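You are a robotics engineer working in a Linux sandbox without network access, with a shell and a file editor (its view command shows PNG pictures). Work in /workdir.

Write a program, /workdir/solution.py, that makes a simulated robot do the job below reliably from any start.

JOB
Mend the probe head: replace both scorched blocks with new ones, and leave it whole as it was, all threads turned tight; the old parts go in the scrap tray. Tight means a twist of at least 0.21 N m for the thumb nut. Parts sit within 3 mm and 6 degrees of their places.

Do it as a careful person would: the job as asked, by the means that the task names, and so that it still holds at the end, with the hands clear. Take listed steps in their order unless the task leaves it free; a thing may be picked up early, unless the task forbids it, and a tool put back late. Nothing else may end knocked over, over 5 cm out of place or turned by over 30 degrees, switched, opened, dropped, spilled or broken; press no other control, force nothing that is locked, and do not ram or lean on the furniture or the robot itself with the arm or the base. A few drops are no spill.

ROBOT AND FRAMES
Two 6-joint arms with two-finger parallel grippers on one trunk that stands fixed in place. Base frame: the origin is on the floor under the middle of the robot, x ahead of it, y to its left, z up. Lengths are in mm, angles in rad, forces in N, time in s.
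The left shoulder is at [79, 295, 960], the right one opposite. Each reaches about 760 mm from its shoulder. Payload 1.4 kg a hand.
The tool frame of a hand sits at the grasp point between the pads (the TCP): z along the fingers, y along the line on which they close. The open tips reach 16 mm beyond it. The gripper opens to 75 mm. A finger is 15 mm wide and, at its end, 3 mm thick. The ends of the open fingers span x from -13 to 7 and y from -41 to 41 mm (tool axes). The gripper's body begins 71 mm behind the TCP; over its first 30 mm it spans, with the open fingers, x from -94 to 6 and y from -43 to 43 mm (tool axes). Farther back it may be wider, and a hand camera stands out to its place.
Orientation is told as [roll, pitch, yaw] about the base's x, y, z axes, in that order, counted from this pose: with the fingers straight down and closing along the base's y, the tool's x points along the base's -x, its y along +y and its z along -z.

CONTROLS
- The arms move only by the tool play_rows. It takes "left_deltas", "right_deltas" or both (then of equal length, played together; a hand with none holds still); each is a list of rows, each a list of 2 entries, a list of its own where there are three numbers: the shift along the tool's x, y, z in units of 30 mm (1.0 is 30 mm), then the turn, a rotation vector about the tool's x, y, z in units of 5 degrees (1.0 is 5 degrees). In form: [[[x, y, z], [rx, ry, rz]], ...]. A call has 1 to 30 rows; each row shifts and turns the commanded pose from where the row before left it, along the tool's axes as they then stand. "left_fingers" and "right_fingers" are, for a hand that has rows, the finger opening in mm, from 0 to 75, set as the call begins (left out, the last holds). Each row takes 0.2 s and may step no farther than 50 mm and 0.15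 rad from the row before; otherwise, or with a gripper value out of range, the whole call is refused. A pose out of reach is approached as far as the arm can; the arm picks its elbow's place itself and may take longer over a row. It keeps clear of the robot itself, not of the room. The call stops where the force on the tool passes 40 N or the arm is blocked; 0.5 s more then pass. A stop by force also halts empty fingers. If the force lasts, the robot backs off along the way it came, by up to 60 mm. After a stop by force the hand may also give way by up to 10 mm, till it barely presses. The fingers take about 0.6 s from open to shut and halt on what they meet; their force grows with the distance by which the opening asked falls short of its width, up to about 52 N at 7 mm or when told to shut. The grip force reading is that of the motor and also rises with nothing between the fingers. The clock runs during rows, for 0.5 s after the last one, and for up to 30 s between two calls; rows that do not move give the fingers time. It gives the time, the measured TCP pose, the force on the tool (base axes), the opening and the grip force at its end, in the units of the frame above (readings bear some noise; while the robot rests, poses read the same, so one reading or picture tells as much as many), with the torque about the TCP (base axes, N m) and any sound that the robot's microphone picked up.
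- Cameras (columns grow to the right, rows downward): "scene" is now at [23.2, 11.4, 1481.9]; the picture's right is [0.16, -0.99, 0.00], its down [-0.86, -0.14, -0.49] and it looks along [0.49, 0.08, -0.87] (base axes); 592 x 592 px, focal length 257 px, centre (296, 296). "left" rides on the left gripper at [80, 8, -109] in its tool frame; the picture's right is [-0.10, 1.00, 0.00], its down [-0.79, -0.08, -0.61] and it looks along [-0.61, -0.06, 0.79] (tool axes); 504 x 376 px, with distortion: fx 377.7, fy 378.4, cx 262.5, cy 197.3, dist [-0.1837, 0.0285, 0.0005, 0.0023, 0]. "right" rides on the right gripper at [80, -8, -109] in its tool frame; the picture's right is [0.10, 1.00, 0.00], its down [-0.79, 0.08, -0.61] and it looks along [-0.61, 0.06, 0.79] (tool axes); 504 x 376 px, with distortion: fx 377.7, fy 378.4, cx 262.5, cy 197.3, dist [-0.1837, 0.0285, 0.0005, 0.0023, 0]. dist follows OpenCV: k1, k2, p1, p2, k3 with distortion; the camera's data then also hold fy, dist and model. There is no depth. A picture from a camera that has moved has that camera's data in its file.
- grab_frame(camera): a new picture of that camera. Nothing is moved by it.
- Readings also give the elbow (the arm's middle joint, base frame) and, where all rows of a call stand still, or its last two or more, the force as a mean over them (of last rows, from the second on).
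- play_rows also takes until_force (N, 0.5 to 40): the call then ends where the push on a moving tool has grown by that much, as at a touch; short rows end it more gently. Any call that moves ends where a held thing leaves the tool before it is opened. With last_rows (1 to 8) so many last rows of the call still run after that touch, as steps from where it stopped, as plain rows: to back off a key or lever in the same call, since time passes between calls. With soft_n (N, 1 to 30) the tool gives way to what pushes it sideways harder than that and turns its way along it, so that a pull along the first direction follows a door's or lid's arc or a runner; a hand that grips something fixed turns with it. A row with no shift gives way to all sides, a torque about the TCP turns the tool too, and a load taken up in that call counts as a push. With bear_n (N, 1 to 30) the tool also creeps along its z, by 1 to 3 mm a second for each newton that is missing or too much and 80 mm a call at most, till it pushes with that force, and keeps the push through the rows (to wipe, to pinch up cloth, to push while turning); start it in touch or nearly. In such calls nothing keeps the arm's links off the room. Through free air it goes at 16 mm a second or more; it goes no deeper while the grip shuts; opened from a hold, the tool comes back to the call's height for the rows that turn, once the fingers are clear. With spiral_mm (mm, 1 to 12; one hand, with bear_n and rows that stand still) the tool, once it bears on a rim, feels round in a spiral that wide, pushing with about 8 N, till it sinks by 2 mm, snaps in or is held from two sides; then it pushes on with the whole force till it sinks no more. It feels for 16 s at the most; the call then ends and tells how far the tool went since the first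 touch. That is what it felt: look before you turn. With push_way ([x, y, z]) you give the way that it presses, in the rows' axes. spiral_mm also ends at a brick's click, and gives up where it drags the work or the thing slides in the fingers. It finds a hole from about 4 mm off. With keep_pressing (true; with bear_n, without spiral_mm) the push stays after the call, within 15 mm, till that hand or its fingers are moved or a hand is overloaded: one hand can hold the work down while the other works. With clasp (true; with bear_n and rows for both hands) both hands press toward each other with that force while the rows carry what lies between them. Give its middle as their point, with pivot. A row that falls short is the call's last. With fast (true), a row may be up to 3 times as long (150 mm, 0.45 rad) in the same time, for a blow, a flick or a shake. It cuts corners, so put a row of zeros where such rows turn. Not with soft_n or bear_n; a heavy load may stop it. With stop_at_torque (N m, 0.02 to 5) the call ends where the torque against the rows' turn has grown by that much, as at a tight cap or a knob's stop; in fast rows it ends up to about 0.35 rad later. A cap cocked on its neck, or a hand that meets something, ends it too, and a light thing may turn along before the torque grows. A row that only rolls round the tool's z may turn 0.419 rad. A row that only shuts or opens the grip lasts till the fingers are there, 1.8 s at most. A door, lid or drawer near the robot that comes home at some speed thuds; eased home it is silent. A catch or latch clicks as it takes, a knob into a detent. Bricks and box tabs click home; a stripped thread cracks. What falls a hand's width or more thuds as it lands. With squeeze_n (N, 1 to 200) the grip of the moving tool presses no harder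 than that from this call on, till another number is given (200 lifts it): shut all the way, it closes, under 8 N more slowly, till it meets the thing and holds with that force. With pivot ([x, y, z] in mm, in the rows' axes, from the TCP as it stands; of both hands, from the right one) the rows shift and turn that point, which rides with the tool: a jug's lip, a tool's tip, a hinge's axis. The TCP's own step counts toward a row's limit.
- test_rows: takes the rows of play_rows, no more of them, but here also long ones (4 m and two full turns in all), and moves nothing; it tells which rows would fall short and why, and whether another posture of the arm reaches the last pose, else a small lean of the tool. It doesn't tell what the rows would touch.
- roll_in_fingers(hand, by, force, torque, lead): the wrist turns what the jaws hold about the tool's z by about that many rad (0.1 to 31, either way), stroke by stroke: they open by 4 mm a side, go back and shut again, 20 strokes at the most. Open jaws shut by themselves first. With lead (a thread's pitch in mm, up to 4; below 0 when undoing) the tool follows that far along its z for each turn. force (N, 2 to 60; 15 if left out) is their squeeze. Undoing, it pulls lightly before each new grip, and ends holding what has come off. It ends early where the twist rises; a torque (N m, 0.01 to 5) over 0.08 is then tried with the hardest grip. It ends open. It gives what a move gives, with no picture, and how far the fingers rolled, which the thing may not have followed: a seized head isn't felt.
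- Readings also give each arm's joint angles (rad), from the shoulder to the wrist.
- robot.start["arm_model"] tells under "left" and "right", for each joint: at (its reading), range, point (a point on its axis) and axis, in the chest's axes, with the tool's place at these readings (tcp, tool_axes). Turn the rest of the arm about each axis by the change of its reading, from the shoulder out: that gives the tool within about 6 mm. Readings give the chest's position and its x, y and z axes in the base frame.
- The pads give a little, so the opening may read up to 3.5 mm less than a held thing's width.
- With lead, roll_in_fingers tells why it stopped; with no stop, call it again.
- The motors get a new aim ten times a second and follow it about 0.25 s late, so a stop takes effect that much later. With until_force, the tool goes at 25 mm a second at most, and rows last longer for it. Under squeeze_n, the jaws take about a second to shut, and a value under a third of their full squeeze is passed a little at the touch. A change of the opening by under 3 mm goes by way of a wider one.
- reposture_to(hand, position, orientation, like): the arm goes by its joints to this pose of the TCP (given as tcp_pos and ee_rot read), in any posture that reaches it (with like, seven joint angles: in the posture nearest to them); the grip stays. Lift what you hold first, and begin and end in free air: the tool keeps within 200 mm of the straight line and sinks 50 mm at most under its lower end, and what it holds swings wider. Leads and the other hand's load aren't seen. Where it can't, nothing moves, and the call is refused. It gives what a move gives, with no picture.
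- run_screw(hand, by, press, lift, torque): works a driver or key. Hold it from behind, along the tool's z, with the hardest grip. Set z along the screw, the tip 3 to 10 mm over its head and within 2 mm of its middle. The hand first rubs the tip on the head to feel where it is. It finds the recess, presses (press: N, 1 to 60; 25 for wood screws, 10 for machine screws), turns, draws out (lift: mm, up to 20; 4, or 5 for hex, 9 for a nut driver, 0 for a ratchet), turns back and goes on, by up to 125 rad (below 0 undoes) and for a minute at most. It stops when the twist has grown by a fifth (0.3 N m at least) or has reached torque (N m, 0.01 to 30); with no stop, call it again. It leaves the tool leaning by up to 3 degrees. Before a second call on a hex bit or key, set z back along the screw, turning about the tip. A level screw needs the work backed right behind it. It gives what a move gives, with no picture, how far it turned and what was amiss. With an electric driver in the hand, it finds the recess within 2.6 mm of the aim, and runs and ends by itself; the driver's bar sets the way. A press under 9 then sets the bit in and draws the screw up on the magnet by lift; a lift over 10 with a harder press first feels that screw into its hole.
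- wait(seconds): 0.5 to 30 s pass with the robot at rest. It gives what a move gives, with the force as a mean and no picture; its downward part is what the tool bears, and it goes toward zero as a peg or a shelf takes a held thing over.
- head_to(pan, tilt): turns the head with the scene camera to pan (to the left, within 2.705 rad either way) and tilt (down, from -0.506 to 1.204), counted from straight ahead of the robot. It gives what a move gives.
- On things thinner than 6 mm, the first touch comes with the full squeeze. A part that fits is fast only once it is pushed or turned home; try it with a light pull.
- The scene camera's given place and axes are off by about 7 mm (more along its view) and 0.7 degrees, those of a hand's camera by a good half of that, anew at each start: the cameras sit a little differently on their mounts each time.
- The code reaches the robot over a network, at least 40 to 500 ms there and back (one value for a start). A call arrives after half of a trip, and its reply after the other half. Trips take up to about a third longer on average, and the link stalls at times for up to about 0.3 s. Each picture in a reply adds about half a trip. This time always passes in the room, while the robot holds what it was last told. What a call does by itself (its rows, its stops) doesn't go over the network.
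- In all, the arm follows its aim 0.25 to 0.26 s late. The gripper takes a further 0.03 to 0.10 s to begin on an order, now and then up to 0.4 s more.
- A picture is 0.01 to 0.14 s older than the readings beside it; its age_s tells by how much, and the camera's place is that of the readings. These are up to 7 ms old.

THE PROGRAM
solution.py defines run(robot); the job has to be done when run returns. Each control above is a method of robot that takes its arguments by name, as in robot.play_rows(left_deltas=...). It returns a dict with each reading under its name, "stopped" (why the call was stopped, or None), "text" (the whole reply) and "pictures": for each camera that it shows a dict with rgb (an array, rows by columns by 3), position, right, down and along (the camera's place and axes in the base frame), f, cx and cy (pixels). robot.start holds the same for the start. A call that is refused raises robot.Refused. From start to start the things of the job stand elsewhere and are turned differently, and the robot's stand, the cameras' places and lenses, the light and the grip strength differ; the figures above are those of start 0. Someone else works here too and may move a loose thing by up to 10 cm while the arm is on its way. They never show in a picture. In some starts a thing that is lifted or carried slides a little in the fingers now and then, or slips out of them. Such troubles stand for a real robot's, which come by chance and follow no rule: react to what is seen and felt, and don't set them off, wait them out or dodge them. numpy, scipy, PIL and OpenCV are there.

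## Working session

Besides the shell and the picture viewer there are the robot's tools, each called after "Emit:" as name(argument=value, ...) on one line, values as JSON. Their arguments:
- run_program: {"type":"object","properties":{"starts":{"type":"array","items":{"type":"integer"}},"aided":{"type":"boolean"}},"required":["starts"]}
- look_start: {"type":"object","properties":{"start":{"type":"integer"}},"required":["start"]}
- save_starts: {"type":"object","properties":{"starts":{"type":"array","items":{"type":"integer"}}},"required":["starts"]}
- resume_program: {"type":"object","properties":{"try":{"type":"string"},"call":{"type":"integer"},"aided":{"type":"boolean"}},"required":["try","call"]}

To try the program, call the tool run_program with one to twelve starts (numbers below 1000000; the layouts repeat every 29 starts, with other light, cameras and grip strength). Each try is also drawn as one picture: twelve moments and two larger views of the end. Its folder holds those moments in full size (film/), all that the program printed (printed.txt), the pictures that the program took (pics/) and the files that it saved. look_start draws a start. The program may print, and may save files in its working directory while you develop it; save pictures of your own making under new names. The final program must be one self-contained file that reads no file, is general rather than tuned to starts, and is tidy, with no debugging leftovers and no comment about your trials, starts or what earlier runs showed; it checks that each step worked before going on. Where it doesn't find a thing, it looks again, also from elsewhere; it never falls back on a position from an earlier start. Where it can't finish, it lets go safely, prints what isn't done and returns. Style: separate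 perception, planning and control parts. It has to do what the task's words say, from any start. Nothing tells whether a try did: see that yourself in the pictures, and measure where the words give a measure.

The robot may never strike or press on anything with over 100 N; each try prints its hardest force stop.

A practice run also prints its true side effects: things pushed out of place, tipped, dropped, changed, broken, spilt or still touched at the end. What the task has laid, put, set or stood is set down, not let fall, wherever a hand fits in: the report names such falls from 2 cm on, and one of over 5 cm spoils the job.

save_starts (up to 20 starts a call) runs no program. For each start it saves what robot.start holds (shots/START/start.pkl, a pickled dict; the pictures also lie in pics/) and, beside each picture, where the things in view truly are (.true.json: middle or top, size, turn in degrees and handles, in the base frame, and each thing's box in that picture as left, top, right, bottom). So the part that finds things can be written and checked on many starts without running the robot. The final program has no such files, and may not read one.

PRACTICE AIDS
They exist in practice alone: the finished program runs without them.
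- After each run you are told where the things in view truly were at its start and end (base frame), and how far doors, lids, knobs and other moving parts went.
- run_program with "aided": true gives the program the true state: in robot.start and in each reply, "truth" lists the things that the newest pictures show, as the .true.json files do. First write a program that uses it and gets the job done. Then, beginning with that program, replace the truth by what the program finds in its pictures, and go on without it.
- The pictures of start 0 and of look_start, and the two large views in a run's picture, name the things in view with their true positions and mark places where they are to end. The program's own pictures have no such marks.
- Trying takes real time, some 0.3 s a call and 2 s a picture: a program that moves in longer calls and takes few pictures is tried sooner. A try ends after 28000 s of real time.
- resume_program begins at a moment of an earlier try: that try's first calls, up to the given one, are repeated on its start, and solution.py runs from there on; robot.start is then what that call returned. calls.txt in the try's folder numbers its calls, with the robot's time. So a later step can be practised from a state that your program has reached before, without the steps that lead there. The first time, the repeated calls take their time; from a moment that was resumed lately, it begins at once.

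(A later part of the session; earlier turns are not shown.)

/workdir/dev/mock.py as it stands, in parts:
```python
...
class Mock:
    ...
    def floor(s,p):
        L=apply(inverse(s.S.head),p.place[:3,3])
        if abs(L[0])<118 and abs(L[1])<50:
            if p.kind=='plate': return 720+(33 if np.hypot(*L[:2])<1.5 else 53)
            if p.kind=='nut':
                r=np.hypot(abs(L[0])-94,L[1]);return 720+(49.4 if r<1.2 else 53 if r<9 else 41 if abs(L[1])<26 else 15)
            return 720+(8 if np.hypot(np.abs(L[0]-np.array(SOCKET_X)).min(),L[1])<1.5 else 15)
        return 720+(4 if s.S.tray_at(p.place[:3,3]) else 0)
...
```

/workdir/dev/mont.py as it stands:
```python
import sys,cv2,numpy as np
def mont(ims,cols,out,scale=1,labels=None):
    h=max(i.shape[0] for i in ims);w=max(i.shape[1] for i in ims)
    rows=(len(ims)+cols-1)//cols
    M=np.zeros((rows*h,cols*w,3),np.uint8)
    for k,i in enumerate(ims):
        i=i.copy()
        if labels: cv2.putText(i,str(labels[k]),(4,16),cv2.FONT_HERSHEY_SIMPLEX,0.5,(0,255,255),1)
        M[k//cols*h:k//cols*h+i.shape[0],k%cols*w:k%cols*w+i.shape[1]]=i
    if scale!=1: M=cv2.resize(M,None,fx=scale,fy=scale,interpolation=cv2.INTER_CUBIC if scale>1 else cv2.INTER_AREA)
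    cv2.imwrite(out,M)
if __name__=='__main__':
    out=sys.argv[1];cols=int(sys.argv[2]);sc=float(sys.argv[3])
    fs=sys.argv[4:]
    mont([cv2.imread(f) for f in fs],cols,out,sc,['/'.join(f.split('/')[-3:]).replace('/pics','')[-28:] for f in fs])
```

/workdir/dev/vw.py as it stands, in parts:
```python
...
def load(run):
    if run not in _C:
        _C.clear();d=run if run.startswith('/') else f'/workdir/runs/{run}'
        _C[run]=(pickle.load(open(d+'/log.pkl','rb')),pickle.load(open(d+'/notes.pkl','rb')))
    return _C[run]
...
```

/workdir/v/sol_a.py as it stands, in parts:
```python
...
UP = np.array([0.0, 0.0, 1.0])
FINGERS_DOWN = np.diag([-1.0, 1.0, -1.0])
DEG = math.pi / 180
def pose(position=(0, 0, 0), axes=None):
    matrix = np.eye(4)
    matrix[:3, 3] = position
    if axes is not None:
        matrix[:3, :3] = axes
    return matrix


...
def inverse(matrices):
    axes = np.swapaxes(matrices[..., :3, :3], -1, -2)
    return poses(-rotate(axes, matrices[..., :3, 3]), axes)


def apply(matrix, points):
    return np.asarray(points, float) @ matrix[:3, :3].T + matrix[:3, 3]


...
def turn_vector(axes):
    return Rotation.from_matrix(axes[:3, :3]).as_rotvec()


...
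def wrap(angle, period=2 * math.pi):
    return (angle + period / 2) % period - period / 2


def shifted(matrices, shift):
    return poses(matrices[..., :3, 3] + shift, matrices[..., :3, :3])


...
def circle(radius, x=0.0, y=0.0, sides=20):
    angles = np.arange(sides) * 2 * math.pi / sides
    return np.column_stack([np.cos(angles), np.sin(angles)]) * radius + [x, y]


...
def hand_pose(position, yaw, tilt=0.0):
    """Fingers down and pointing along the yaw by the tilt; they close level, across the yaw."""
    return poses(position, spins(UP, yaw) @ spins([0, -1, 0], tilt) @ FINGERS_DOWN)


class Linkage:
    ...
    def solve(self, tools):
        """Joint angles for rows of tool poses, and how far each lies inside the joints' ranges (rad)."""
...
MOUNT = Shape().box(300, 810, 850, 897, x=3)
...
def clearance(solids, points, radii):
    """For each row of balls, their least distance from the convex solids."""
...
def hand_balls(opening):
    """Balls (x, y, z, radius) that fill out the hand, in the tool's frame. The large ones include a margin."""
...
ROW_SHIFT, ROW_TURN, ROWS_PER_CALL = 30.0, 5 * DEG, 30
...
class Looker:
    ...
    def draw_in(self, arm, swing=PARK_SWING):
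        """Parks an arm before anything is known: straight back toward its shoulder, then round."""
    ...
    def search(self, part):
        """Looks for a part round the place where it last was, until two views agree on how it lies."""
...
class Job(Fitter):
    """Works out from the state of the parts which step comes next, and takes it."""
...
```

```bash
cd /workdir; cat src/e_kinematics.py; cat dev/tail.py; cat dev/build.py; cat dev/tv
```

```text
# =============================================================================
# Planning, part 1: the arms' kinematics, and how their readings differ from the truth
# =============================================================================


def angle_about(axis, start, end):
    flat = (start * end).sum(-1) - (start * axis).sum(-1) * (end * axis).sum(-1)
    return np.arctan2((np.cross(start, end) * axis).sum(-1), flat)


def hand_pose(position, yaw, tilt=0.0):
    """Fingers down and pointing along the yaw by the tilt; they close level, across the yaw."""
    return poses(position, spins(UP, yaw) @ spins([0, -1, 0], tilt) @ FINGERS_DOWN)


class Linkage:
    """One arm's chain: a swivel, three parallel joints, and a wrist of two crossing ones."""

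    def __init__(self, model, chest):
        self.used = [i for i, axis in enumerate(model["axis"]) if np.linalg.norm(axis) > 0.5]
        self.home = np.array(model["at"])[self.used]
        self.limits = np.array(model["range"])[self.used]
        self.points = apply(chest, np.array(model["point"])[self.used])
        self.axes = unit(np.array(model["axis"])[self.used] @ chest[:3, :3].T)
        self.tool = chest @ pose(model["tcp"], Rotation.from_matrix(np.transpose(model["tool_axes"])).as_matrix())
        self.wrist = self.points[5] + self.axes[5] * (self.axes[5] @ (self.points[4] - self.points[5]))
        self.shoulder = self.points[0]

    def chain(self, joints):
        """The tool's pose, and a point on each joint's axis with that axis, for rows of joint angles."""
        joints = np.asarray(joints)
        axes, shift = np.eye(3), np.zeros(3)
        points, ways = [], []
        for i in range(6):
            step = spins(self.axes[i], joints[..., i] - self.home[i])
            shift = shift + rotate(axes, self.points[i] - step @ self.points[i])
            axes = axes @ step
            points.append(axes @ self.points[i] + shift)
            ways.append(axes @ self.axes[i])
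        tool = np.tile(np.eye(4), joints.shape[:-1] + (1, 1))
        tool[..., :3, :3], tool[..., :3, 3] = axes @ self.tool[:3, :3], axes @ self.tool[:3, 3] + shift
        return tool, np.stack(points, -2), np.stack(ways, -2)

    def solve(self, tools):
        """Joint angles for rows of tool poses, and how far each lies inside the joints' ranges (rad)."""
        swivel, normal = self.axes[0], self.axes[1]
        change = tools[..., :3, :3] @ self.tool[:3, :3].T
        wrist = tools[..., :3, 3] + change @ (self.wrist - self.tool[:3, 3]) - self.shoulder
        first = angle_about(swivel, self.wrist - self.shoulder, wrist)
        change, wrist = spins(swivel, -first) @ change, rotate(spins(swivel, -first), wrist) + self.shoulder
        last_axis = change @ self.axes[5]
        sense = np.sign(np.cross(normal, self.axes[5]) @ self.axes[4])
        pitch = angle_about(normal, self.axes[4], sense * np.cross(normal, last_axis))
        change = spins(normal, -pitch) @ change
        fifth = angle_about(self.axes[4], self.axes[5], change @ self.axes[5])
        sixth = angle_about(self.axes[5], self.axes[4], spins(self.axes[4], -fifth) @ change @ self.axes[4])
        span = wrist - spins(normal, pitch) @ (self.wrist - self.points[3]) - self.points[1]
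        upper, fore = self.points[2] - self.points[1], self.points[3] - self.points[2]
        bend = ((span ** 2).sum(-1) - upper @ upper - fore @ fore) / (2 * np.linalg.norm(upper) * np.linalg.norm(fore))
        rest = angle_about(normal, upper, fore)
        third = np.sign(rest) * np.arccos(np.clip(bend, -1, 1)) - rest
        second = angle_about(normal, upper + spins(normal, third) @ fore, span)
        joints = self.home + np.stack([first, second, third, pitch - second - third, fifth, sixth], -1)
        middle = self.limits.mean(axis=1)
        joints = middle + wrap(joints - middle)
        room = np.minimum(joints - self.limits[:, 0], self.limits[:, 1] - joints)
        room[..., 2] = np.minimum(room[..., 2], 0.4 * np.arccos(np.clip(bend, -1, 1)) - np.maximum(bend - 1, 0) * 5)
        return joints, room.min(axis=-1)


class ArmModel:
    """An arm's linkage, and what pictures have taught about how the tool's true pose differs from its readings."""

    SCATTER = np.r_[[0.9] * 3, [0.2 * DEG] * 3]

    def __init__(self, side, linkage):
        self.side, self.linkage = side, linkage
        size = self.features(linkage.home).shape[-1]
        self.information, self.evidence, self.weights = np.eye(size), np.zeros(size), np.zeros(size)
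        self.local_error, self.local_place = np.zeros(6), linkage.tool

    def features(self, joints):
        """The error (shift, turn) at the tool for each cause: joint offsets, sag, the tool's and the arm's mount."""
        tool, points, ways = self.linkage.chain(joints)
        place, axes = tool[..., None, :3, 3], np.swapaxes(tool[..., :3, :3], -1, -2)
        joint = np.concatenate([np.cross(ways, place - points), ways], -1)
        world, none = np.broadcast_to(np.eye(3), axes.shape), np.zeros(axes.shape)
        causes = [joint * np.array([1, 1, 1.5, 2.5, 2.5, 3])[:, None] * DEG, joint * joint[..., 2:3] / 400 * DEG,
                  np.concatenate([axes, none], -1), np.concatenate([none, axes], -1) * 0.3 * DEG,
                  np.concatenate([world, none], -1) * 8,
                  np.concatenate([np.cross(world, place - [400, 0, 780]), world], -1) * DEG]
        return np.swapaxes(np.concatenate(causes, -2), -1, -2)

    def error(self, joints, read):
        """The learnt error, with what the last picture showed beyond it while the hand stays near."""
        far = (np.linalg.norm(read[..., :3, 3] - self.local_place[:3, 3], axis=-1) / 120
               + np.linalg.norm(read[..., :3, :3] - self.local_place[:3, :3], axis=(-1, -2)))
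        return self.features(joints) @ self.weights + np.exp(-far ** 2)[..., None] * self.local_error

    def doubt(self, joints):
        """A square root of the error's covariance."""
        features = self.features(joints)
        return np.linalg.cholesky(features @ np.linalg.solve(self.information, features.T) + np.diag(self.SCATTER ** 2))

    def learn(self, joints, read, error, information):
        features = self.features(joints)
        trust = np.linalg.solve(np.eye(6) + information @ np.diag(self.SCATTER ** 2), information)
        self.information += features.T @ trust @ features
        self.evidence += features.T @ trust @ error
        self.weights = np.linalg.solve(self.information, self.evidence)
        self.local_error, self.local_place = error - features @ self.weights, read

    def true_pose(self, joints):
        read = self.linkage.chain(joints)[0]
        return corrected(read, self.error(joints, read))

    def aim(self, targets, rounds=3):
        """For true poses: the poses to command, their joint angles, and the room left in the joints."""
        read = np.array(targets)
        for _ in range(rounds):
            read = corrected(targets, -self.error(self.linkage.solve(read)[0], read))
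        return (read, *self.linkage.solve(read))


def straight(start, end, step=20.0, angle=0.1):
    """Poses on the straight way to the end, without the start."""
    change = difference(end, start)
    count = max(1, math.ceil(max(np.linalg.norm(change[:3]) / step, np.linalg.norm(change[3:]) / angle)))
    return corrected(np.tile(start, (count, 1, 1)), np.outer(np.arange(1, count + 1) / count, change))


def paced(linkage, way, step, angle):
    """Rows along a way of poses: no quicker than the given steps or than suits the joints, and slowing at the end."""
    changes = np.array([difference(end, start) for start, end in zip(way, way[1:])])
    efforts = np.max([np.linalg.norm(changes[:, :3], axis=1) / step, np.linalg.norm(changes[:, 3:], axis=1) / angle,
                      np.abs(np.diff(linkage.solve(way)[0][:, :4], axis=0)).max(axis=1) / 0.11], axis=0) + 1e-6
    marks, speeds = np.r_[0, np.cumsum(efforts)], np.zeros(0)
    while speeds.sum() < marks[-1]:
        rows = np.arange(1, len(speeds) + 2)
        speeds = np.minimum(1, np.minimum(0.6 * rows, 0.34 * rows[::-1]))
    reached = np.cumsum(speeds) / speeds.sum() * marks[-1]
    index = np.clip(np.searchsorted(marks, reached) - 1, 0, len(efforts) - 1)
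    return corrected(way[index], changes[index] * ((reached - marks[index]) / efforts[index])[:, None])


# ---- dev tracing (not part of the final program) ----
import pickle,traceback,time
np.set_printoptions(suppress=True,precision=2,linewidth=220)
class Rec:
    def __init__(s,r,offset=0): s.r=r;s.start=r.start;s.Refused=r.Refused;s.log=[('start',{},r.start)];s.offset=offset;s.notes={}
    def n(s): return s.offset+len(s.log)-1
    def __getattr__(s,n):
        def f(**k):
            o=getattr(s.r,n)(**k);s.log.append((n,k,o if n=='grab_frame' else {**o,'pictures':{}}));return o
        return f
    def save(s): pickle.dump(s.log,open('log.pkl','wb'));pickle.dump(s.notes,open('notes.pkl','wb'));TR.flush()
TR=open('trace.txt','w')
def tr(*a): print(*a,file=TR)
def caller():
    skip=('<lambda>','<genexpr>','play','glide','follow','look','work','attempt','run','caller','<module>','go','_play','_look')
    names=[f.name for f in traceback.extract_stack()[::-1] if f.filename==caller.__code__.co_filename and f.name not in skip]
    return '<'.join(names[:4])
_play=Arm.play
def play(a,commands,fingers=None,**k):
    r=_play(a,commands,fingers,**k);o=a.link.readings;lag=a.lag();W=a.where()
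    J=a.link.robot.job;H=inverse(J.scene.head) if J.scene else np.eye(4)
    ld='' if not a.load else 'load %s'%(H@W@a.hold)[:3,3].round(1)
    tr(f'[{a.link.robot.n()}] t={o["clock"]:.0f} {a.side[0]} {caller()} n={len(commands)}',f'f={fingers:.0f}' if fingers is not None else '','tcp',(H@W)[:3,3].round(1),'lag',lag[:3].round(1),(lag[3:]/DEG).round(1),'F',np.round(o[a.side+'_ft_force']),'Tz',round(o[a.side+'_torque'][2],2),'w',a.opening(),ld,(r or '')[:40])
    return r
Arm.play=play
_look=Looker.look
def look(J,arm,without=None):
    before=arm.where();v=_look(J,arm,without);R=J.link.robot;d=difference(v.tool,before)
    tr(f'[{R.n()}] LOOK {arm.side[0]} {caller()} fixed={v.fixed}',d[:3].round(1),(d[3:]/DEG).round(2),'tilt',round(math.acos(min(1,-v.tool[2,2]))/DEG))
    R.notes[R.n()]=dict(side=arm.side,camera=v.camera,tool=v.tool,fixed=v.fixed,tic=arm.tool_in_camera,opening=arm.opening(),load=arm.load and arm.load.kind,hold=arm.hold,grasp=arm.grasp,head=J.scene.head,parts=[(p.name,p.kind,p.state,p.place.copy(),p.secure,p.seat) for p in J.scene.parts],trays=dict(J.scene.trays),leaflet=J.scene.leaflet,i=len(R.log)-1,caller=caller(),without=without and without.name)
    return v
Looker.look=look
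_held=fit_held
def fit_held(view,form,hold):
    h,slid=_held(view,form,hold);d=None if h is None else difference(h,hold)
    tr('      hold',d if d is None else (d[:3].round(1),(d[3:]/DEG).round(1)),'SLID'*int(slid));return h,slid
_srise=seat_rise
def seat_rise(view,form,seat,others):
    r=_srise(view,form,seat,others);tr('      seat rise',r and round(r,1));return r
_sight=Looker.sighting
def sighting(J,part,view):
    r=_sight(J,part,view);tr('      sighting',part.name,r if r is None else ((inverse(J.scene.head)@r)[:3,3].round(1),round(lean_of(r)/DEG)));return r
Looker.sighting=sighting
_tray=Looker.see_tray
def see_tray(J,colour,view):
    b=J.scene.trays.get(colour);r=_tray(J,colour,view)
    if r: d=difference(J.scene.trays[colour],np.eye(4) if b is None else b);tr('      tray',colour,d[:2].round(1),round(d[5]/DEG,1))
    return r
Looker.see_tray=see_tray
_rise=nut_rise
def nut_rise(view,seat,expected):
    r=_rise(view,seat,expected);tr('      rise',r and round(r,1),'reckoned',round(expected,1));return r
_see=Looker.see_part
def see_part(J,arm,part,view):
    before=part.place;z=arm.height();r=_see(J,arm,part,view);d=difference(part.place,before)
    tr('      see',part.name,r,d[:3].round(1),round(d[5]/DEG,1),'dz',round(arm.height()-z,1));return r
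Looker.see_part=see_part
def keep(J,name):
    R=J.link.robot;J.link.robot=None;rd=J.link.readings;J.link.readings={k:v for k,v in rd.items() if k not in('pictures',)}
    pickle.dump((J,R.n()),open(f'ck_{R.n()}.pkl','wb'));J.link.robot=R;J.link.readings=rd
    tr('STEP',name,'from call',R.n(),'t',rd['clock']);TR.flush()
_attempt=Job.attempt
def attempt(J,name,action):
    keep(J,name)
    def traced():
        try: action()
        except Trouble as t: tr('TROUBLE',t);raise
    return _attempt(J,name,traced)
Job.attempt=attempt
import sys as _sys,types as _types
_m=_types.ModuleType('devsol');_sys.modules['devsol']=_m
for _k,_v in list(globals().items()):
    if isinstance(_v,type) and _v.__module__==Job.__module__ and _v is not Job: _v.__module__='devsol';setattr(_m,_k,_v)
Job.__module__='devsol';_m.Job=Job
def begin(robot,ck=None):
    if ck is None:
        R=Rec(robot);J=Job(R)
    else:
        J,n=pickle.load(open(ck,'rb'));R=Rec(robot,n);J.link.robot=R
        for p in J.scene.parts if J.scene else (): p.place=np.array(p.place)
    R.job=J
    return R,J
def run(robot):
    R,J=begin(robot,CK)
    try: J.work()
    finally: R.save()
"""build.py [final | dev [checkpoint] [extra.py]]"""
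import glob,sys
s='\n\n'.join(open(f).read() for f in sorted(glob.glob('/workdir/src/[a-z]_*.py')))
if sys.argv[1]=='dev':
    ck=[a for a in sys.argv[2:] if a.endswith('.pkl')]
    s+=open('/workdir/dev/tail.py').read()+f'CK={("/workdir/"+ck[0] if ck else None)!r}\n'
    for a in sys.argv[2:]:
        if a.endswith('.py'): s+=open(a).read()
open('/workdir/solution.py','w').write(s)
#!/bin/bash
# tv run from to : compact trace
sed -n "$2,$3p" /workdir/runs/$1/trace.txt | sed -E 's/\[ +/[/g; s/ +\]/]/g; s/ +/ /g; s/nudge<//; s/<traced//; s/ t=[0-9]+//; s/\. /  /g; s/\.\]/]/g; s/ +/ /g; s/^(\[[0-9]+\] [lr] [a-z_]+(<[a-z_]+)?)[a-z_<]*/\1/; s/ n=[0-9]+//; s/-0([] ])/0\1/g'
```

```bash
cd /workdir; cat dev/dl.py; cat dev/ed.py; cat > dev/a_tmp.py <<'E'
from dl import *
np.set_printoptions(suppress=True,precision=1,linewidth=200)
P=[([268.2,6.6,772.8],[-0.02,-0.255,2.419]),([235.6,13.9,792.7],[-0.029,-0.269,2.166]),([255.2,42.6,815.9],[-0.072,0.017,2.92]),([196.5,81.8,820.7],[-0.014,-0.25,-1.435]),([196.9,79.2,812.1],[-0.012,-0.072,-1.491])]
for p,r in P:
    T=pose(p,Rotation.from_euler('xyz',r).as_matrix()@FINGERS_DOWN)
    b=hand_balls(40);pts=apply(T,b[:,:3])
    g=np.array([clearance(MOUNT.solids,pts[None,i:i+1],b[i:i+1,3])[0] for i in range(len(b))])
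    for i in np.argsort(g)[:2]: print(g[i].round(1),b[i],pts[i],end=' | ')
    print()
E
cd dev && python a_tmp.py; grep -h "robot's body" -r ../runs/019_start33/calls.txt | head -3
```

```text
"""dev loader: executes src parts in one namespace"""
import glob,pickle,sys,json,time
for _f in sorted(glob.glob('/workdir/src/[a-z]_*.py')):
    exec(compile(open(_f).read(),_f,'exec'))
sys.path.insert(0,'/workdir/dev')
from mont import mont
np.set_printoptions(suppress=True,precision=2,linewidth=170)
def readpose(o,h): return pose(o[h+'_tcp_pos'],Rotation.from_euler('xyz',o[h+'_ee_rot']).as_matrix()@FINGERS_DOWN)
def draw(pic,items,scale=2,gamma=0.7):
    im=(255*(pic.rgb[...,::-1]/255)**gamma).astype(np.uint8)
    im=cv2.resize(im,None,fx=scale,fy=scale,interpolation=cv2.INTER_CUBIC)
    for shape,place,col in items:
        o=Outline(pic,shape,place)
        for p in o.pixels:
            cv2.circle(im,(int(((p[0]+.5)*scale-.5)*16),int(((p[1]+.5)*scale-.5)*16)),12,col,-1,cv2.LINE_AA,4)
    return im
def logpics(run):
    """(hand, picture data, last readings, truth)"""
    L=pickle.load(open(run+'/log.pkl','rb'));out=[];last=None
    for n,k,o in L:
        if 'left_tcp_pos' in o: last=o
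        if n=='grab_frame': out.append((k['camera'],o['pictures'][k['camera']],last,o.get('truth')))
    return out
def load_ck(path):
    import types
    m=types.ModuleType('devsol');m.__dict__.update(globals());sys.modules['devsol']=m
    return pickle.load(open(path,'rb'))[0]
def sub(path, pairs):
    s=open(path).read()
    for a,b in pairs:
        assert s.count(a)==1,(path,a,s.count(a))
        s=s.replace(a,b)
    open(path,'w').write(s)
def between(path, start, end, new):
    """replace from the text start up to (not including) the text end (None: end of file)"""
    s=open(path).read();assert s.count(start)==1,(start,s.count(start));i=s.index(start);j=len(s) if end is None else s.index(end,i)
    open(path,'w').write(s[:i]+new+s[j:])
31.3 [-80.  30. -86.  21.] [205.3  19.8 875.6] | 51.3 [-80.   0. -86.  21.] [225.3  42.2 876.2] | 
4.1 [-80.  30. -86.  21.] [178.1  40.8 896. ] | 23.1 [-45.  30. -86.  21.] [197.1  12.9 886.7] | 
-6.2 [-80.  30. -86.  21.] [167.8  25.3 898.1] | 0.4 [-80.   0. -86.  21.] [174.4  54.5 900.3] | 
-7.6 [-10. -30. -86.  21.] [166.4  89.5 906.9] | -2.8 [  5.5 -45.  -50.    0. ] [150.2  93.5 868.4] | 
-5.7 [-10. -30. -86.  21.] [168.3  73.1 898.9] | -2.9 [-45. -30. -86.  21.] [171.1  38.3 901.5] | 
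```

```bash
cd /workdir; cat > dev/x_body.py <<'E'

def run(robot):
    J=Job(robot);rng=np.random.default_rng(1);out=[]
    for arm in J.arms.values(): J.draw_in(arm)
    t0=time.time()
    while len(out)<700 and time.time()-t0<420:
        arm=J.arms[rng.choice(['left','right'])];sg=1 if arm.side=='left' else -1
        y=sg*rng.uniform(-130,200);z=rng.uniform(735,850);yaw=rng.uniform(-math.pi,math.pi);tilt=rng.choice([0,0,10,20,-12,-24,35])*DEG
        way=np.array([hand_pose([x,y,z],yaw,tilt) for x in np.linspace(370,110,27)])
        room=arm.model.linkage.solve(way)[1]
        if room[:14].min()<0.05: continue
        cs=[arm.command]+[hand_pose([330,y*0.5+sg*100,960],wrap(yaw)/2,0)]+[shifted(way[0],UP*80)]+list(way)
        rows=[]
        for a,b in zip(cs,cs[1:]):
            s=inverse(a)@b;rows.append([(s[:3,3]/ROW_SHIFT).tolist(),(turn_vector(s)/ROW_TURN).tolist()])
        try: r=robot.test_rows(**{arm.side+'_deltas':rows})
        except robot.Refused as e: r={'text':'REFUSED '+str(e)}
        out.append((arm.side,np.array(cs[1:]),room,{k:v for k,v in r.items() if k!='pictures'}))
    pickle.dump(out,open('body.pkl','wb'));print(len(out),time.time()-t0)
    for o in out[:5]: print(o[3])
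E
python dev/build.py dev dev/x_body.py
```

```text
(no output)
```

Emit:
run_program(starts=[0], aided=true)

```text
start 0: the program crashed; ended at 3 s after 1 calls; force stops 0; side effects: none; picture: runs/020_start0/film.png
truly, at the start (base frame, mm): guard plate middle [460.0, 35.0, 757.0], turned -45.0 degrees; probe block middle [592.0, -173.0, 743.0], turned 57.0 degrees; probe block middle [446.0, 49.0, 747.0], turned -45.0 degrees; probe block middle [622.0, -98.0, 743.0], turned 129.0 degrees; probe block middle [500.0, -5.0, 747.0], turned -45.0 degrees; thumb nut middle [393.0, 102.0, 769.0], turned -45.0 degrees; thumb nut middle [526.0, -31.0, 769.0], turned -45.0 degrees; scorched block middle [419.0, 76.0, 747.0], turned -45.0 degrees; scorched block middle [473.0, 22.0, 747.0], turned -45.0 degrees; scrap tray top [353.0, 265.0, 724.0], turned -43.0 degrees; scrap tray middle [353.0, 265.0, 735.0], turned -43.0 degrees; green spares tray middle [609.0, -146.0, 728.0], turned -33.0 degrees
truly, at the end (base frame, mm): guard plate middle [460.0, 35.0, 757.0], turned -45.0 degrees; probe block middle [592.0, -173.0, 743.0], turned 57.0 degrees; probe block middle [446.0, 49.0, 747.0], turned -45.0 degrees; probe block middle [622.0, -98.0, 743.0], turned 129.0 degrees; probe block middle [500.0, -5.0, 747.0], turned -45.0 degrees; thumb nut middle [393.0, 102.0, 769.0], turned -45.0 degrees; thumb nut middle [526.0, -31.0, 769.0], turned -45.0 degrees; scorched block middle [419.0, 76.0, 747.0], turned -45.0 degrees; scorched block middle [473.0, 22.0, 747.0], turned -45.0 degrees; scrap tray top [353.0, 265.0, 724.0], turned -43.0 degrees; scrap tray middle [353.0, 265.0, 735.0], turned -43.0 degrees; mailer right outer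 wall middle [-18.0, 499.0, 721.0], turned to 0.0 degrees (shut 90.0, open 0.0); green spares tray middle [609.0, -146.0, 728.0], turned -33.0 degrees; mailer right front ear middle [-88.0, 439.0, 721.0], turned to -0.0 degrees (shut 90.0, open 0.0); mailer right lid wing middle [100.0, 643.0, 721.0], turned to 0.0 degrees (shut 90.0, open 0.0)
truly, parts that move: mailer right outer wall turns from 90 (shut) to 0 (open) degrees: 0 at the start, 0 to 0 on the way, 0 at the end; mailer right back ear turns from 90 (shut) to 0 (open) degrees: 0 at the start, 0 to 0 on the way, 0 at the end; mailer right front ear turns from 90 (shut) to 0 (open) degrees: -0 at the start, -0 to -0 on the way, -0 at the end; mailer right lid wing turns from 90 (shut) to 0 (open) degrees: 0 at the start, 0 to 0 on the way, 0 at the end
Traceback (most recent call last):
  File "solution.py", line 2600, in run
    for arm in J.arms.values(): J.draw_in(arm)
                                ~~~~~~~~~^^^^^
  File "solution.py", line 1724, in draw_in
    self.check(arm, arm.follow(way))
                    ~~~~~~~~~~^^^^^
  File "solution.py", line 1662, in follow
    return self.glide(self.model.aim(np.array(way))[0], **options)
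           ~~~~~~~~~~^^^^^^^^^^^^^^^^^^^^^^^^^^^^^^^^^^^^^^^^^^^^^
  File "solution.py", line 1659, in glide
    return self.play([self.command] * pause + list(paced(self.model.linkage, way, step, angle)), **options)
           ~~~~~~~~~^^^^^^^^^^^^^^^^^^^^^^^^^^^^^^^^^^^^^^^^^^^^^^^^^^^^^^^^^^^^^^^^^^^^^^^^^^^^^^^^^^^^^^^
  File "solution.py", line 2530, in play
    J=a.link.robot.job;H=inverse(J.scene.head) if J.scene else np.eye(4)
                                                  ^^^^^^^
AttributeError: 'function' object has no attribute 'scene'
```

```bash
cd /workdir; sed -i 's/    J=Job(robot);rng=/    R,J=begin(robot);rng=/' dev/x_body.py; python dev/build.py dev dev/x_body.py
```

```text
(no output)
```

Emit:
run_program(starts=[0], aided=true)

```text
start 0: the program ran to its end; ended at 67 s after 702 calls; force stops 0; side effects: none; picture: runs/021_start0/film.png
truly, at the start (base frame, mm): guard plate middle [460.0, 35.0, 757.0], turned -45.0 degrees; probe block middle [592.0, -173.0, 743.0], turned 57.0 degrees; probe block middle [446.0, 49.0, 747.0], turned -45.0 degrees; probe block middle [622.0, -98.0, 743.0], turned 129.0 degrees; probe block middle [500.0, -5.0, 747.0], turned -45.0 degrees; thumb nut middle [393.0, 102.0, 769.0], turned -45.0 degrees; thumb nut middle [526.0, -31.0, 769.0], turned -45.0 degrees; scorched block middle [419.0, 76.0, 747.0], turned -45.0 degrees; scorched block middle [473.0, 22.0, 747.0], turned -45.0 degrees; scrap tray top [353.0, 265.0, 724.0], turned -43.0 degrees; scrap tray middle [353.0, 265.0, 735.0], turned -43.0 degrees; green spares tray middle [609.0, -146.0, 728.0], turned -33.0 degrees
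truly, at the end (base frame, mm): guard plate middle [460.0, 35.0, 757.0], turned -45.0 degrees; probe block middle [592.0, -173.0, 743.0], turned 57.0 degrees; probe block middle [446.0, 49.0, 747.0], turned -45.0 degrees; probe block middle [622.0, -98.0, 743.0], turned 129.0 degrees; probe block middle [500.0, -5.0, 747.0], turned -45.0 degrees; thumb nut middle [393.0, 102.0, 769.0], turned -45.0 degrees; thumb nut middle [526.0, -31.0, 769.0], turned -45.0 degrees; scorched block middle [419.0, 76.0, 747.0], turned -45.0 degrees; scorched block middle [473.0, 22.0, 747.0], turned -45.0 degrees; scrap tray top [353.0, 265.0, 724.0], turned -43.0 degrees; scrap tray middle [353.0, 265.0, 735.0], turned -43.0 degrees; mailer right outer wall middle [-18.0, 499.0, 721.0], turned to 0.0 degrees (shut 90.0, open 0.0); mailer right front ear middle [-88.0, 439.0, 721.0], turned to -0.0 degrees (shut 90.0, open 0.0); mailer right lid wing middle [100.0, 643.0, 721.0], turned to 0.0 degrees (shut 90.0, open 0.0)
truly, parts that move: mailer right outer wall turns from 90 (shut) to 0 (open) degrees: 0 at the start, 0 to 0 on the way, 0 at the end; mailer right back ear turns from 90 (shut) to 0 (open) degrees: 0 at the start, 0 to 0 on the way, 0 at the end; mailer right front ear turns from 90 (shut) to 0 (open) degrees: -0 at the start, -0 to -0 on the way, -0 at the end; mailer right lid wing turns from 90 (shut) to 0 (open) degrees: 0 at the start, 0 to 0 on the way, 0 at the end
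, 27, 28, 29 (row 18: the arm would meet the robot's body; short by 7.0 mm and 0.0 rad; no clear posture reaches the last pose from here)", 'truth': [{'name': 'guard plate', 'centre': [460.0, 35.0, 757.0], 'size': [224.0, 52.0, 8.0], 'yaw': -45.0, 'tilt': 0, 'foot_top_z': [753.0, 761.0]}, {'name': 'probe block', 'centre': [592.0, -173.0, 743.0], 'size': [30.0, 24.0, 38.0], 'yaw': 57.0, 'tilt': 0, 'foot_top_z': [724.0, 762.0]}, {'name': 'probe block', 'centre': [446.0, 49.0, 747.0], 'size': [30.0, 24.0, 38.0], 'yaw': -45.0, 'tilt': 0, 'foot_top_z': [728.0, 766.0]}, {'name': 'probe block', 'centre': [622.0, -98.0, 743.0], 'size': [30.0, 24.0, 38.0], 'yaw': 129.0, 'tilt': 0, 'foot_top_z': [724.0, 762.0]}, {'name': 'probe block', 'centre': [500.0, -5.0, 747.0], 'size': [30.0, 24.0, 38.0], 'yaw': -45.0, 'tilt': 0, 'foot_top_z': [728.0, 766.0]}, {'name': 'thumb nut', 'centre': [393.0, 102.0, 769.0], 'size': [30.0, 30.0, 17.0], 'yaw': -45.0, 'tilt': 0, 'foot_top_z': [761.0, 778.0]}, {'name': 'thumb nut', 'centre': [526.0, -31.0, 769.0], 'size': [30.0, 30.0, 17.0], 'yaw': -45.0, 'tilt': 0, 'foot_top_z': [761.0, 778.0]}, {'name': 'scorched block', 'centre': [419.0, 76.0, 747.0], 'size': [30.0, 24.0, 38.0], 'yaw': -45.0, 'tilt': 0, 'foot_top_z': [728.0, 766.0]}, {'name': 'scorched block', 'centre': [473.0, 22.0, 747.0], 'size': [30.0, 24.0, 38.0], 'yaw': -45.0, 'tilt': 0, 'foot_top_z': [728.0, 766.0]}, {'name': 'scrap tray', 'top': [353.0, 265.0, 724.0], 'size': [100.0, 140.0], 'yaw': -43.0}, {'name': 'scrap tray', 'centre': [353.0, 265.0, 735.0], 'size': [110.0, 150.0, 30.0], 'yaw': -43.0, 'tilt': 0, 'foot_top_z': [720.0, 750.0]}, {'name': 'mailer right outer wall', 'centre': [-18.0, 499.0, 721.0], 'moves': 'turns', 'axis': [-0.71, -0.71, 0.0], 'pivot': [-40.0, 521.0, 721.0], 'now':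 0.0, 'shut_open': [90.0, 0.0]}, {'name': 'mailer right back ear', 'centre': [42.0, 569.0, 721.0], 'handles': [[55.0, 550.0, 721.0]], 'moves': 'turns', 'axis': [-0.71, -0.71, 0.0], 'pivot': [24.0, 590.0, 721.0], 'now': 0.0, 'shut_open': [90.0, 0.0]}, {'name': 'mailer right front ear', 'centre': [-88.0, 439.0, 721.0], 'handles': [[-69.0, 426.0, 721.0]], 'moves': 'turns', 'axis': [-0.71, -0.71, 0.0], 'pivot': [-109.0, 457.0, 721.0], 'now': -0.0, 'shut_open': [90.0, 0.0]}, {'name': 'mailer right lid wing', 'centre': [100.0, 643.0, 721.0], 'handles': [[125.0, 637.0, 721.0]], 'moves': 'turns', 'axis': [-0.71, -0.71, 0.0], 'pivot': [81.0, 658.0, 721.0], 'now': 0.0, 'shut_open': [90.0, 0.0]}]}
```

```bash
cd /workdir; cat > dev/a_tmp.py <<'E'
from dl import *
import re
D=pickle.load(open('../runs/021_start0/body.pkl','rb'))
print(len(D))
for o in D[:12]: print(o[0],{k:v for k,v in o[3].items() if k!='truth'})
from collections import Counter
print(Counter(re.sub(r'[\d.]+','N',m) for o in D for m in re.findall(r'\(row \d+: ([^;]*);',o[3]['text'])))
E
cd dev; python a_tmp.py | cut -c1-420
```

```text
700
left {'stopped': None, 'text': "left hand would fall short: row 21, 22, 23, 24, 25, 26, 27, 28, 29 (row 21: the arm would meet the robot's body; short by 13.0 mm and 0.0 rad; no clear posture reaches the last pose from here)", 'left hand would fall short': "row 21, 22, 23, 24, 25, 26, 27, 28, 29 (row 21: the arm would meet the robot's body; short by 13.0 mm and 0.0 rad; no clear posture reaches the last pose from her
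right {'stopped': None, 'text': "right hand would fall short: row 21, 22, 23, 24, 25, 26, 27, 28, 29 (row 21: the arm would meet the robot's body; short by 7.0 mm and 0.0 rad; no clear posture reaches the last pose from here)", 'right hand would fall short': "row 21, 22, 23, 24, 25, 26, 27, 28, 29 (row 21: the arm would meet the robot's body; short by 7.0 mm and 0.0 rad; no clear posture reaches the last pose from he
right {'stopped': None, 'text': "right hand would fall short: row 15, 21, 22, 23, 24, 25, 26, 27, 28, 29 (row 15: the arm would meet the robot's body; short by 5.0 mm and 0.0 rad; no clear posture reaches the last pose from here)", 'right hand would fall short': "row 15, 21, 22, 23, 24, 25, 26, 27, 28, 29 (row 15: the arm would meet the robot's body; short by 5.0 mm and 0.0 rad; no clear posture reaches the last pose
left {'stopped': None, 'text': "left hand would fall short: row 13, 14, 15, 16, 17, 18, 19, 20, 21, 22, 23, 24, 25, 26, 27, 28, 29 (row 13: the arm would meet the robot's body; short by 5.0 mm and 0.0 rad; no clear posture reaches the last pose from here)", 'left hand would fall short': "row 13, 14, 15, 16, 17, 18, 19, 20, 21, 22, 23, 24, 25, 26, 27, 28, 29 (row 13: the arm would meet the robot's body; short by 5.0 m
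left {'stopped': None, 'text': "left hand would fall short: row 18, 19, 20, 21, 22, 23, 24, 25, 26, 27, 28, 29 (row 18: the arm would meet the robot's body; short by 7.0 mm and 0.0 rad; no clear posture reaches the last pose from here)", 'left hand would fall short': "row 18, 19, 20, 21, 22, 23, 24, 25, 26, 27, 28, 29 (row 18: the arm would meet the robot's body; short by 7.0 mm and 0.0 rad; no clear posture reaches 
left {'stopped': None, 'text': 'left hand would fall short: row 2, 3, 22, 23, 24, 25, 26, 27, 28, 29 (row 2: joint 4 at its end (1 is at the shoulder); short by 19.0 mm and 0.122 rad; no clear posture reaches the last pose from here)', 'left hand would fall short': 'row 2, 3, 22, 23, 24, 25, 26, 27, 28, 29 (row 2: joint 4 at its end (1 is at the shoulder); short by 19.0 mm and 0.122 rad; no clear posture reaches the 
left {'stopped': None, 'text': "left hand would fall short: row 21, 22, 23, 24, 25, 26, 27, 28, 29 (row 21: the arm would meet the robot's body; short by 13.0 mm and 0.0 rad; no clear posture reaches the last pose from here)", 'left hand would fall short': "row 21, 22, 23, 24, 25, 26, 27, 28, 29 (row 21: the arm would meet the robot's body; short by 13.0 mm and 0.0 rad; no clear posture reaches the last pose from her
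right {'stopped': None, 'text': "right hand would fall short: row 25, 26, 27, 28, 29 (row 25: the arm would meet the robot's body; short by 11.0 mm and 0.0 rad; no clear posture reaches the last pose from here)", 'right hand would fall short': "row 25, 26, 27, 28, 29 (row 25: the arm would meet the robot's body; short by 11.0 mm and 0.0 rad; no clear posture reaches the last pose from here)"}
left {'stopped': None, 'text': "left hand would fall short: row 17, 18, 19, 20, 21, 22, 23, 24, 25, 26, 27, 28, 29 (row 17: the arm would meet the robot's body; short by 4.0 mm and 0.0 rad; no clear posture reaches the last pose from here)", 'left hand would fall short': "row 17, 18, 19, 20, 21, 22, 23, 24, 25, 26, 27, 28, 29 (row 17: the arm would meet the robot's body; short by 4.0 mm and 0.0 rad; no clear posture 
right {'stopped': None, 'text': 'right hand would fall short: row 2, 14, 15, 16, 17, 18, 19, 20, 21, 22, 23, 24, 25, 26, 27, 28, 29 (row 2: joint 4 at its end (1 is at the shoulder); short by 11.0 mm and 0.017 rad; no clear posture reaches the last pose from here)', 'right hand would fall short': 'row 2, 14, 15, 16, 17, 18, 19, 20, 21, 22, 23, 24, 25, 26, 27, 28, 29 (row 2: joint 4 at its end (1 is at the shoulder); 
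right {'stopped': None, 'text': "right hand would fall short: row 18, 19, 20, 21, 22, 23, 24, 25, 26, 27, 28, 29 (row 18: the arm would meet the robot's body; short by 9.0 mm and 0.0 rad; no clear posture reaches the last pose from here)", 'right hand would fall short': "row 18, 19, 20, 21, 22, 23, 24, 25, 26, 27, 28, 29 (row 18: the arm would meet the robot's body; short by 9.0 mm and 0.0 rad; no clear posture reach
left {'stopped': None, 'text': 'left hand would fall short: row 2, 15, 16, 17, 18, 19, 20, 21, 22, 23, 24, 25, 26, 27, 28, 29 (row 2: joint 4 at its end (1 is at the shoulder); short by 48.0 mm and 0.349 rad; no clear posture reaches the last pose from here)', 'left hand would fall short': 'row 2, 15, 16, 17, 18, 19, 20, 21, 22, 23, 24, 25, 26, 27, 28, 29 (row 2: joint 4 at its end (1 is at the shoulder); short by 48
Counter({"the arm would meet the robot's body": 641, 'joint N at its end (N is at the shoulder)': 59})
```

```bash
cd /workdir; cat > dev/a_body.py <<'E'
from dl import *
import re
D=pickle.load(open('../runs/021_start0/body.pkl','rb'))
S=[]
for side,cs,room,r in D:
    t=r['text'];m=re.search(r'short: row ([\d, ]+) \(row (\d+): ([^;]*); short by ([\d.]+)',t)
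    if not m: continue
    rows=[int(x) for x in m[1].split(',')]
    if 'body' not in m[3] or rows[0]<4: continue
    k=rows[0]
    S.append((side,cs[k-1],cs[k],float(m[4]),rows,cs))
E
cat > dev/a_tmp.py <<'E'
from a_body import *
print(len(S))
b=hand_balls(75)
def gap(T,b=b):
    pts=apply(T,b[:,:3]);return np.array([clearance(MOUNT.solids,pts[None,i:i+1],b[i:i+1,3])[0] for i in range(len(b))])
import matplotlib;matplotlib.use('Agg');import matplotlib.pyplot as plt
fig,ax=plt.subplots(2,2,figsize=(14,10))
G=np.array([gap(s[2]).min() for s in S]);yaw=np.array([math.atan2(-s[2][0,1],s[2][1,1])/DEG for s in S]);P=np.array([s[2][:3,3] for s in S]);tilt=np.array([math.asin(s[2][2,0])/DEG for s in S])
sg=np.array([1 if s[0]=='left' else -1 for s in S])
for a,(x,y,c,n) in zip(ax.ravel(),[(yaw,G,P[:,2],'gap v yaw, c z'),(P[:,1],G,yaw,'gap v y, c yaw'),(yaw,P[:,0],P[:,2],'x v yaw c z'),(P[:,1],P[:,0],np.abs(yaw),'x v y c |yaw|')]):
    plt.colorbar(a.scatter(x,y,c=c,cmap='jet',s=12),ax=a);a.set_title(n);a.grid()
plt.tight_layout();plt.savefig('../v/a.png',dpi=80)
E
cd dev; python a_tmp.py
```

```text
641Traceback (most recent call last):
  File "/workdir/dev/a_tmp.py", line 6, in <module>
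    import matplotlib;matplotlib.use('Agg');import matplotlib.pyplot as plt
    ^^^^^^^^^^^^^^^^^
ModuleNotFoundError: No module named 'matplotlib'
```

View /workdir/v/a.png

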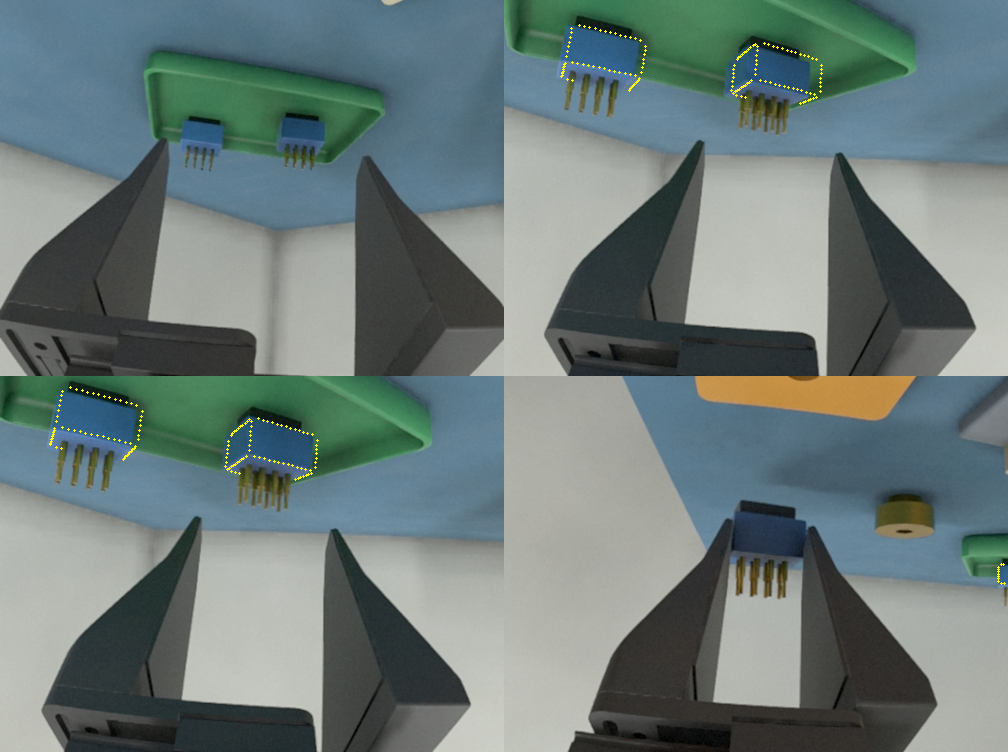

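```bash
cd /workdir; cat > dev/plot.py <<'E'
import numpy as np,cv2
def scatter(x,y,c,title,W=560,H=400):
    im=np.full((H,W,3),255,np.uint8);x=np.asarray(x,float);y=np.asarray(y,float);c=np.asarray(c,float)
    def sc(v,lo,hi,a,b): return a+(v-lo)/(hi-lo+1e-9)*(b-a)
    def ticks(v):
        s=10**np.floor(np.log10(np.ptp(v)/3+1e-9));s*=2 if np.ptp(v)/s>10 else 1;s*=2.5 if np.ptp(v)/s>10 else 1
        return np.arange(np.ceil(v.min()/s),v.max()/s+1e-9)*s
    for t in ticks(x):
        u=int(sc(t,x.min(),x.max(),45,W-10));cv2.line(im,(u,20),(u,H-20),(220,)*3);cv2.putText(im,'%g'%t,(u-12,H-5),0,.4,(0,0,0))
    for t in ticks(y):
        v=int(sc(t,y.min(),y.max(),H-25,25));cv2.line(im,(40,v),(W,v),(220,)*3);cv2.putText(im,'%g'%t,(2,v+4),0,.4,(0,0,0))
    col=cv2.applyColorMap(sc(c,c.min(),c.max(),0,255).astype(np.uint8),cv2.COLORMAP_JET)[:,0]
    for a,b,k in zip(sc(x,x.min(),x.max(),45,W-10),sc(y,y.min(),y.max(),H-25,25),col): cv2.circle(im,(int(a),int(b)),3,k.tolist(),-1)
    cv2.putText(im,title+' [%.0f..%.0f]'%(c.min(),c.max()),(50,14),0,.5,(0,0,0));return im
def save(ims,cols=2,path='/workdir/v/a.png'):
    cv2.imwrite(path,np.vstack([np.hstack(ims[i:i+cols]) for i in range(0,len(ims),cols)]))
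E
cat > dev/a_tmp.py <<'E'
from a_body import *
import plot
b=hand_balls(75)
def gap(T,b=b):
    pts=apply(T,b[:,:3]);return np.array([clearance(MOUNT.solids,pts[None,i:i+1],b[i:i+1,3])[0] for i in range(len(b))])
G=np.array([gap(s[2]).min() for s in S]);yaw=np.array([math.atan2(-s[2][0,1],s[2][1,1])/DEG for s in S]);P=np.array([s[2][:3,3] for s in S]);tilt=np.array([math.asin(s[2][2,0])/DEG for s in S])
plot.save([plot.scatter(*a) for a in [(yaw,G,P[:,2],'gap v yaw, c z'),(P[:,1],G,yaw,'gap v y, c yaw'),(yaw,P[:,0],P[:,2],'x v yaw c z'),(P[:,1],P[:,0],np.abs(yaw),'x v y c |yaw|')]])
E
cd dev; python a_tmp.py
```

```text
(no output)
```

View /workdir/v/a.png

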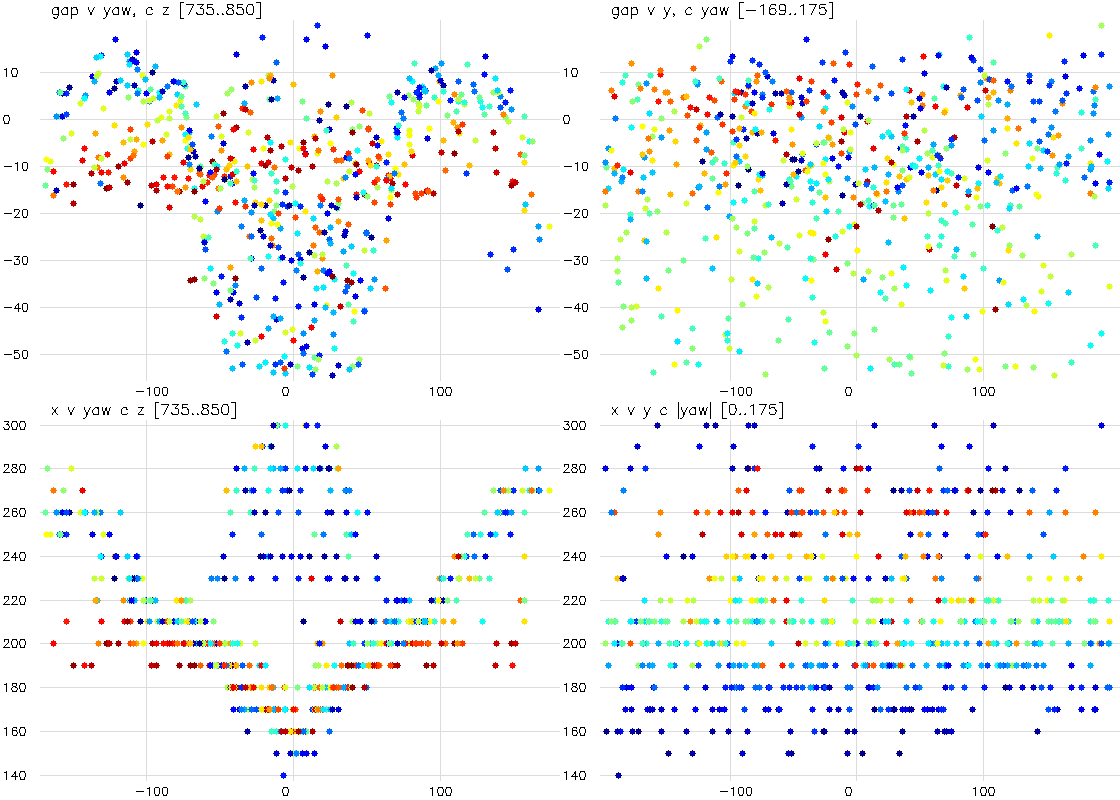

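```bash
cd /workdir; cat > dev/a_tmp.py <<'E'
from a_body import *
import plot
from scipy.optimize import least_squares
B=np.array([shifted(s[2],np.array([s[3],0,0])) for s in S]);short=np.array([s[3] for s in S]);print(np.percentile(short,[0,10,50,90,100]))
ok=short<15;B=B[ok]
def boxgap(p,x1,z0,z1,eu=True):
    d=np.stack([p[...,0]-x1,np.maximum(z0-p[...,2],p[...,2]-z1)],-1)
    return np.linalg.norm(np.maximum(d,0),axis=-1)+np.minimum(d.max(-1),0) if eu else d.max(-1)
def res(q,eu,full=False):
    b=q.reshape(-1,4);b=np.vstack([b,b*[1,-1,1,1]])
    p=b[:,:3]@np.swapaxes(B[:,:3,:3],1,2)+B[:,None,:3,3]
    g=boxgap(p,153,850,897,eu)-b[:,3]
    return (g.min(1),g.argmin(1)%(len(b)//2)) if full else g.min(1)
q0=np.array([[0,40,0,10],[-20,45,-40,20],[-10,30,-86,25],[-80,30,-86,25],[-44,10,-135,45],[-44,10,-185,45],[-70,30,-120,25],[-10,30,-120,25.]]).ravel()
for eu in (True,False):
    r=least_squares(lambda q:np.r_[res(q,eu),0.02*(q-q0)],q0,loss='soft_l1',f_scale=2)
    g,k=res(r.x,eu,True);print(np.column_stack([r.x.reshape(-1,4).round(0),np.bincount(k,minlength=8)]),np.percentile(g,[0,1,10,50,90,99,100]))
yaw=np.arctan2(-B[:,0,1],B[:,1,1])/DEG;tilt=np.arccos(-B[:,2,2].clip(-1,1))/DEG
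plot.save([plot.scatter(*a) for a in [(yaw,g,B[:,2,3],'res v yaw, c z'),(B[:,2,3],g,k,'res v z, c ball')]])
E
cd dev; python a_tmp.py
```

```text
[ 3.  4.  8. 12. 14.]
[[  -4.   31.   -7.   21.   13.]
 [  -9.   28.  -18.   27.  107.]
 [   3.   60.  -82.    5.  203.]
 [ -90.   61.  -87.    5.  108.]
 [ -44.   23. -104.   46.   82.]
 [  74.   10. -153.   16.  128.]
 [ -54.   32. -110.    9.    0.]
 [  -1.   31. -138.    3.    0.]] [-18.67 -13.01  -5.92   0.01   6.72  19.14  27.53]
[[  -6.   30.   -9.   23.   91.]
 [ -16.   23.  -24.   28.   33.]
 [   1.   58.  -81.    8.  224.]
 [-104.  -53.  -44.  -18.   13.]
 [ -34.    8. -221.   54.   33.]
 [  85.   25. -143.    3.  118.]
 [ -87.   59.  -91.    8.  129.]
 [ -11.   25. -117.   12.    0.]] [-21.77 -12.81  -5.25  -0.07   6.41  15.09  23.41]
```

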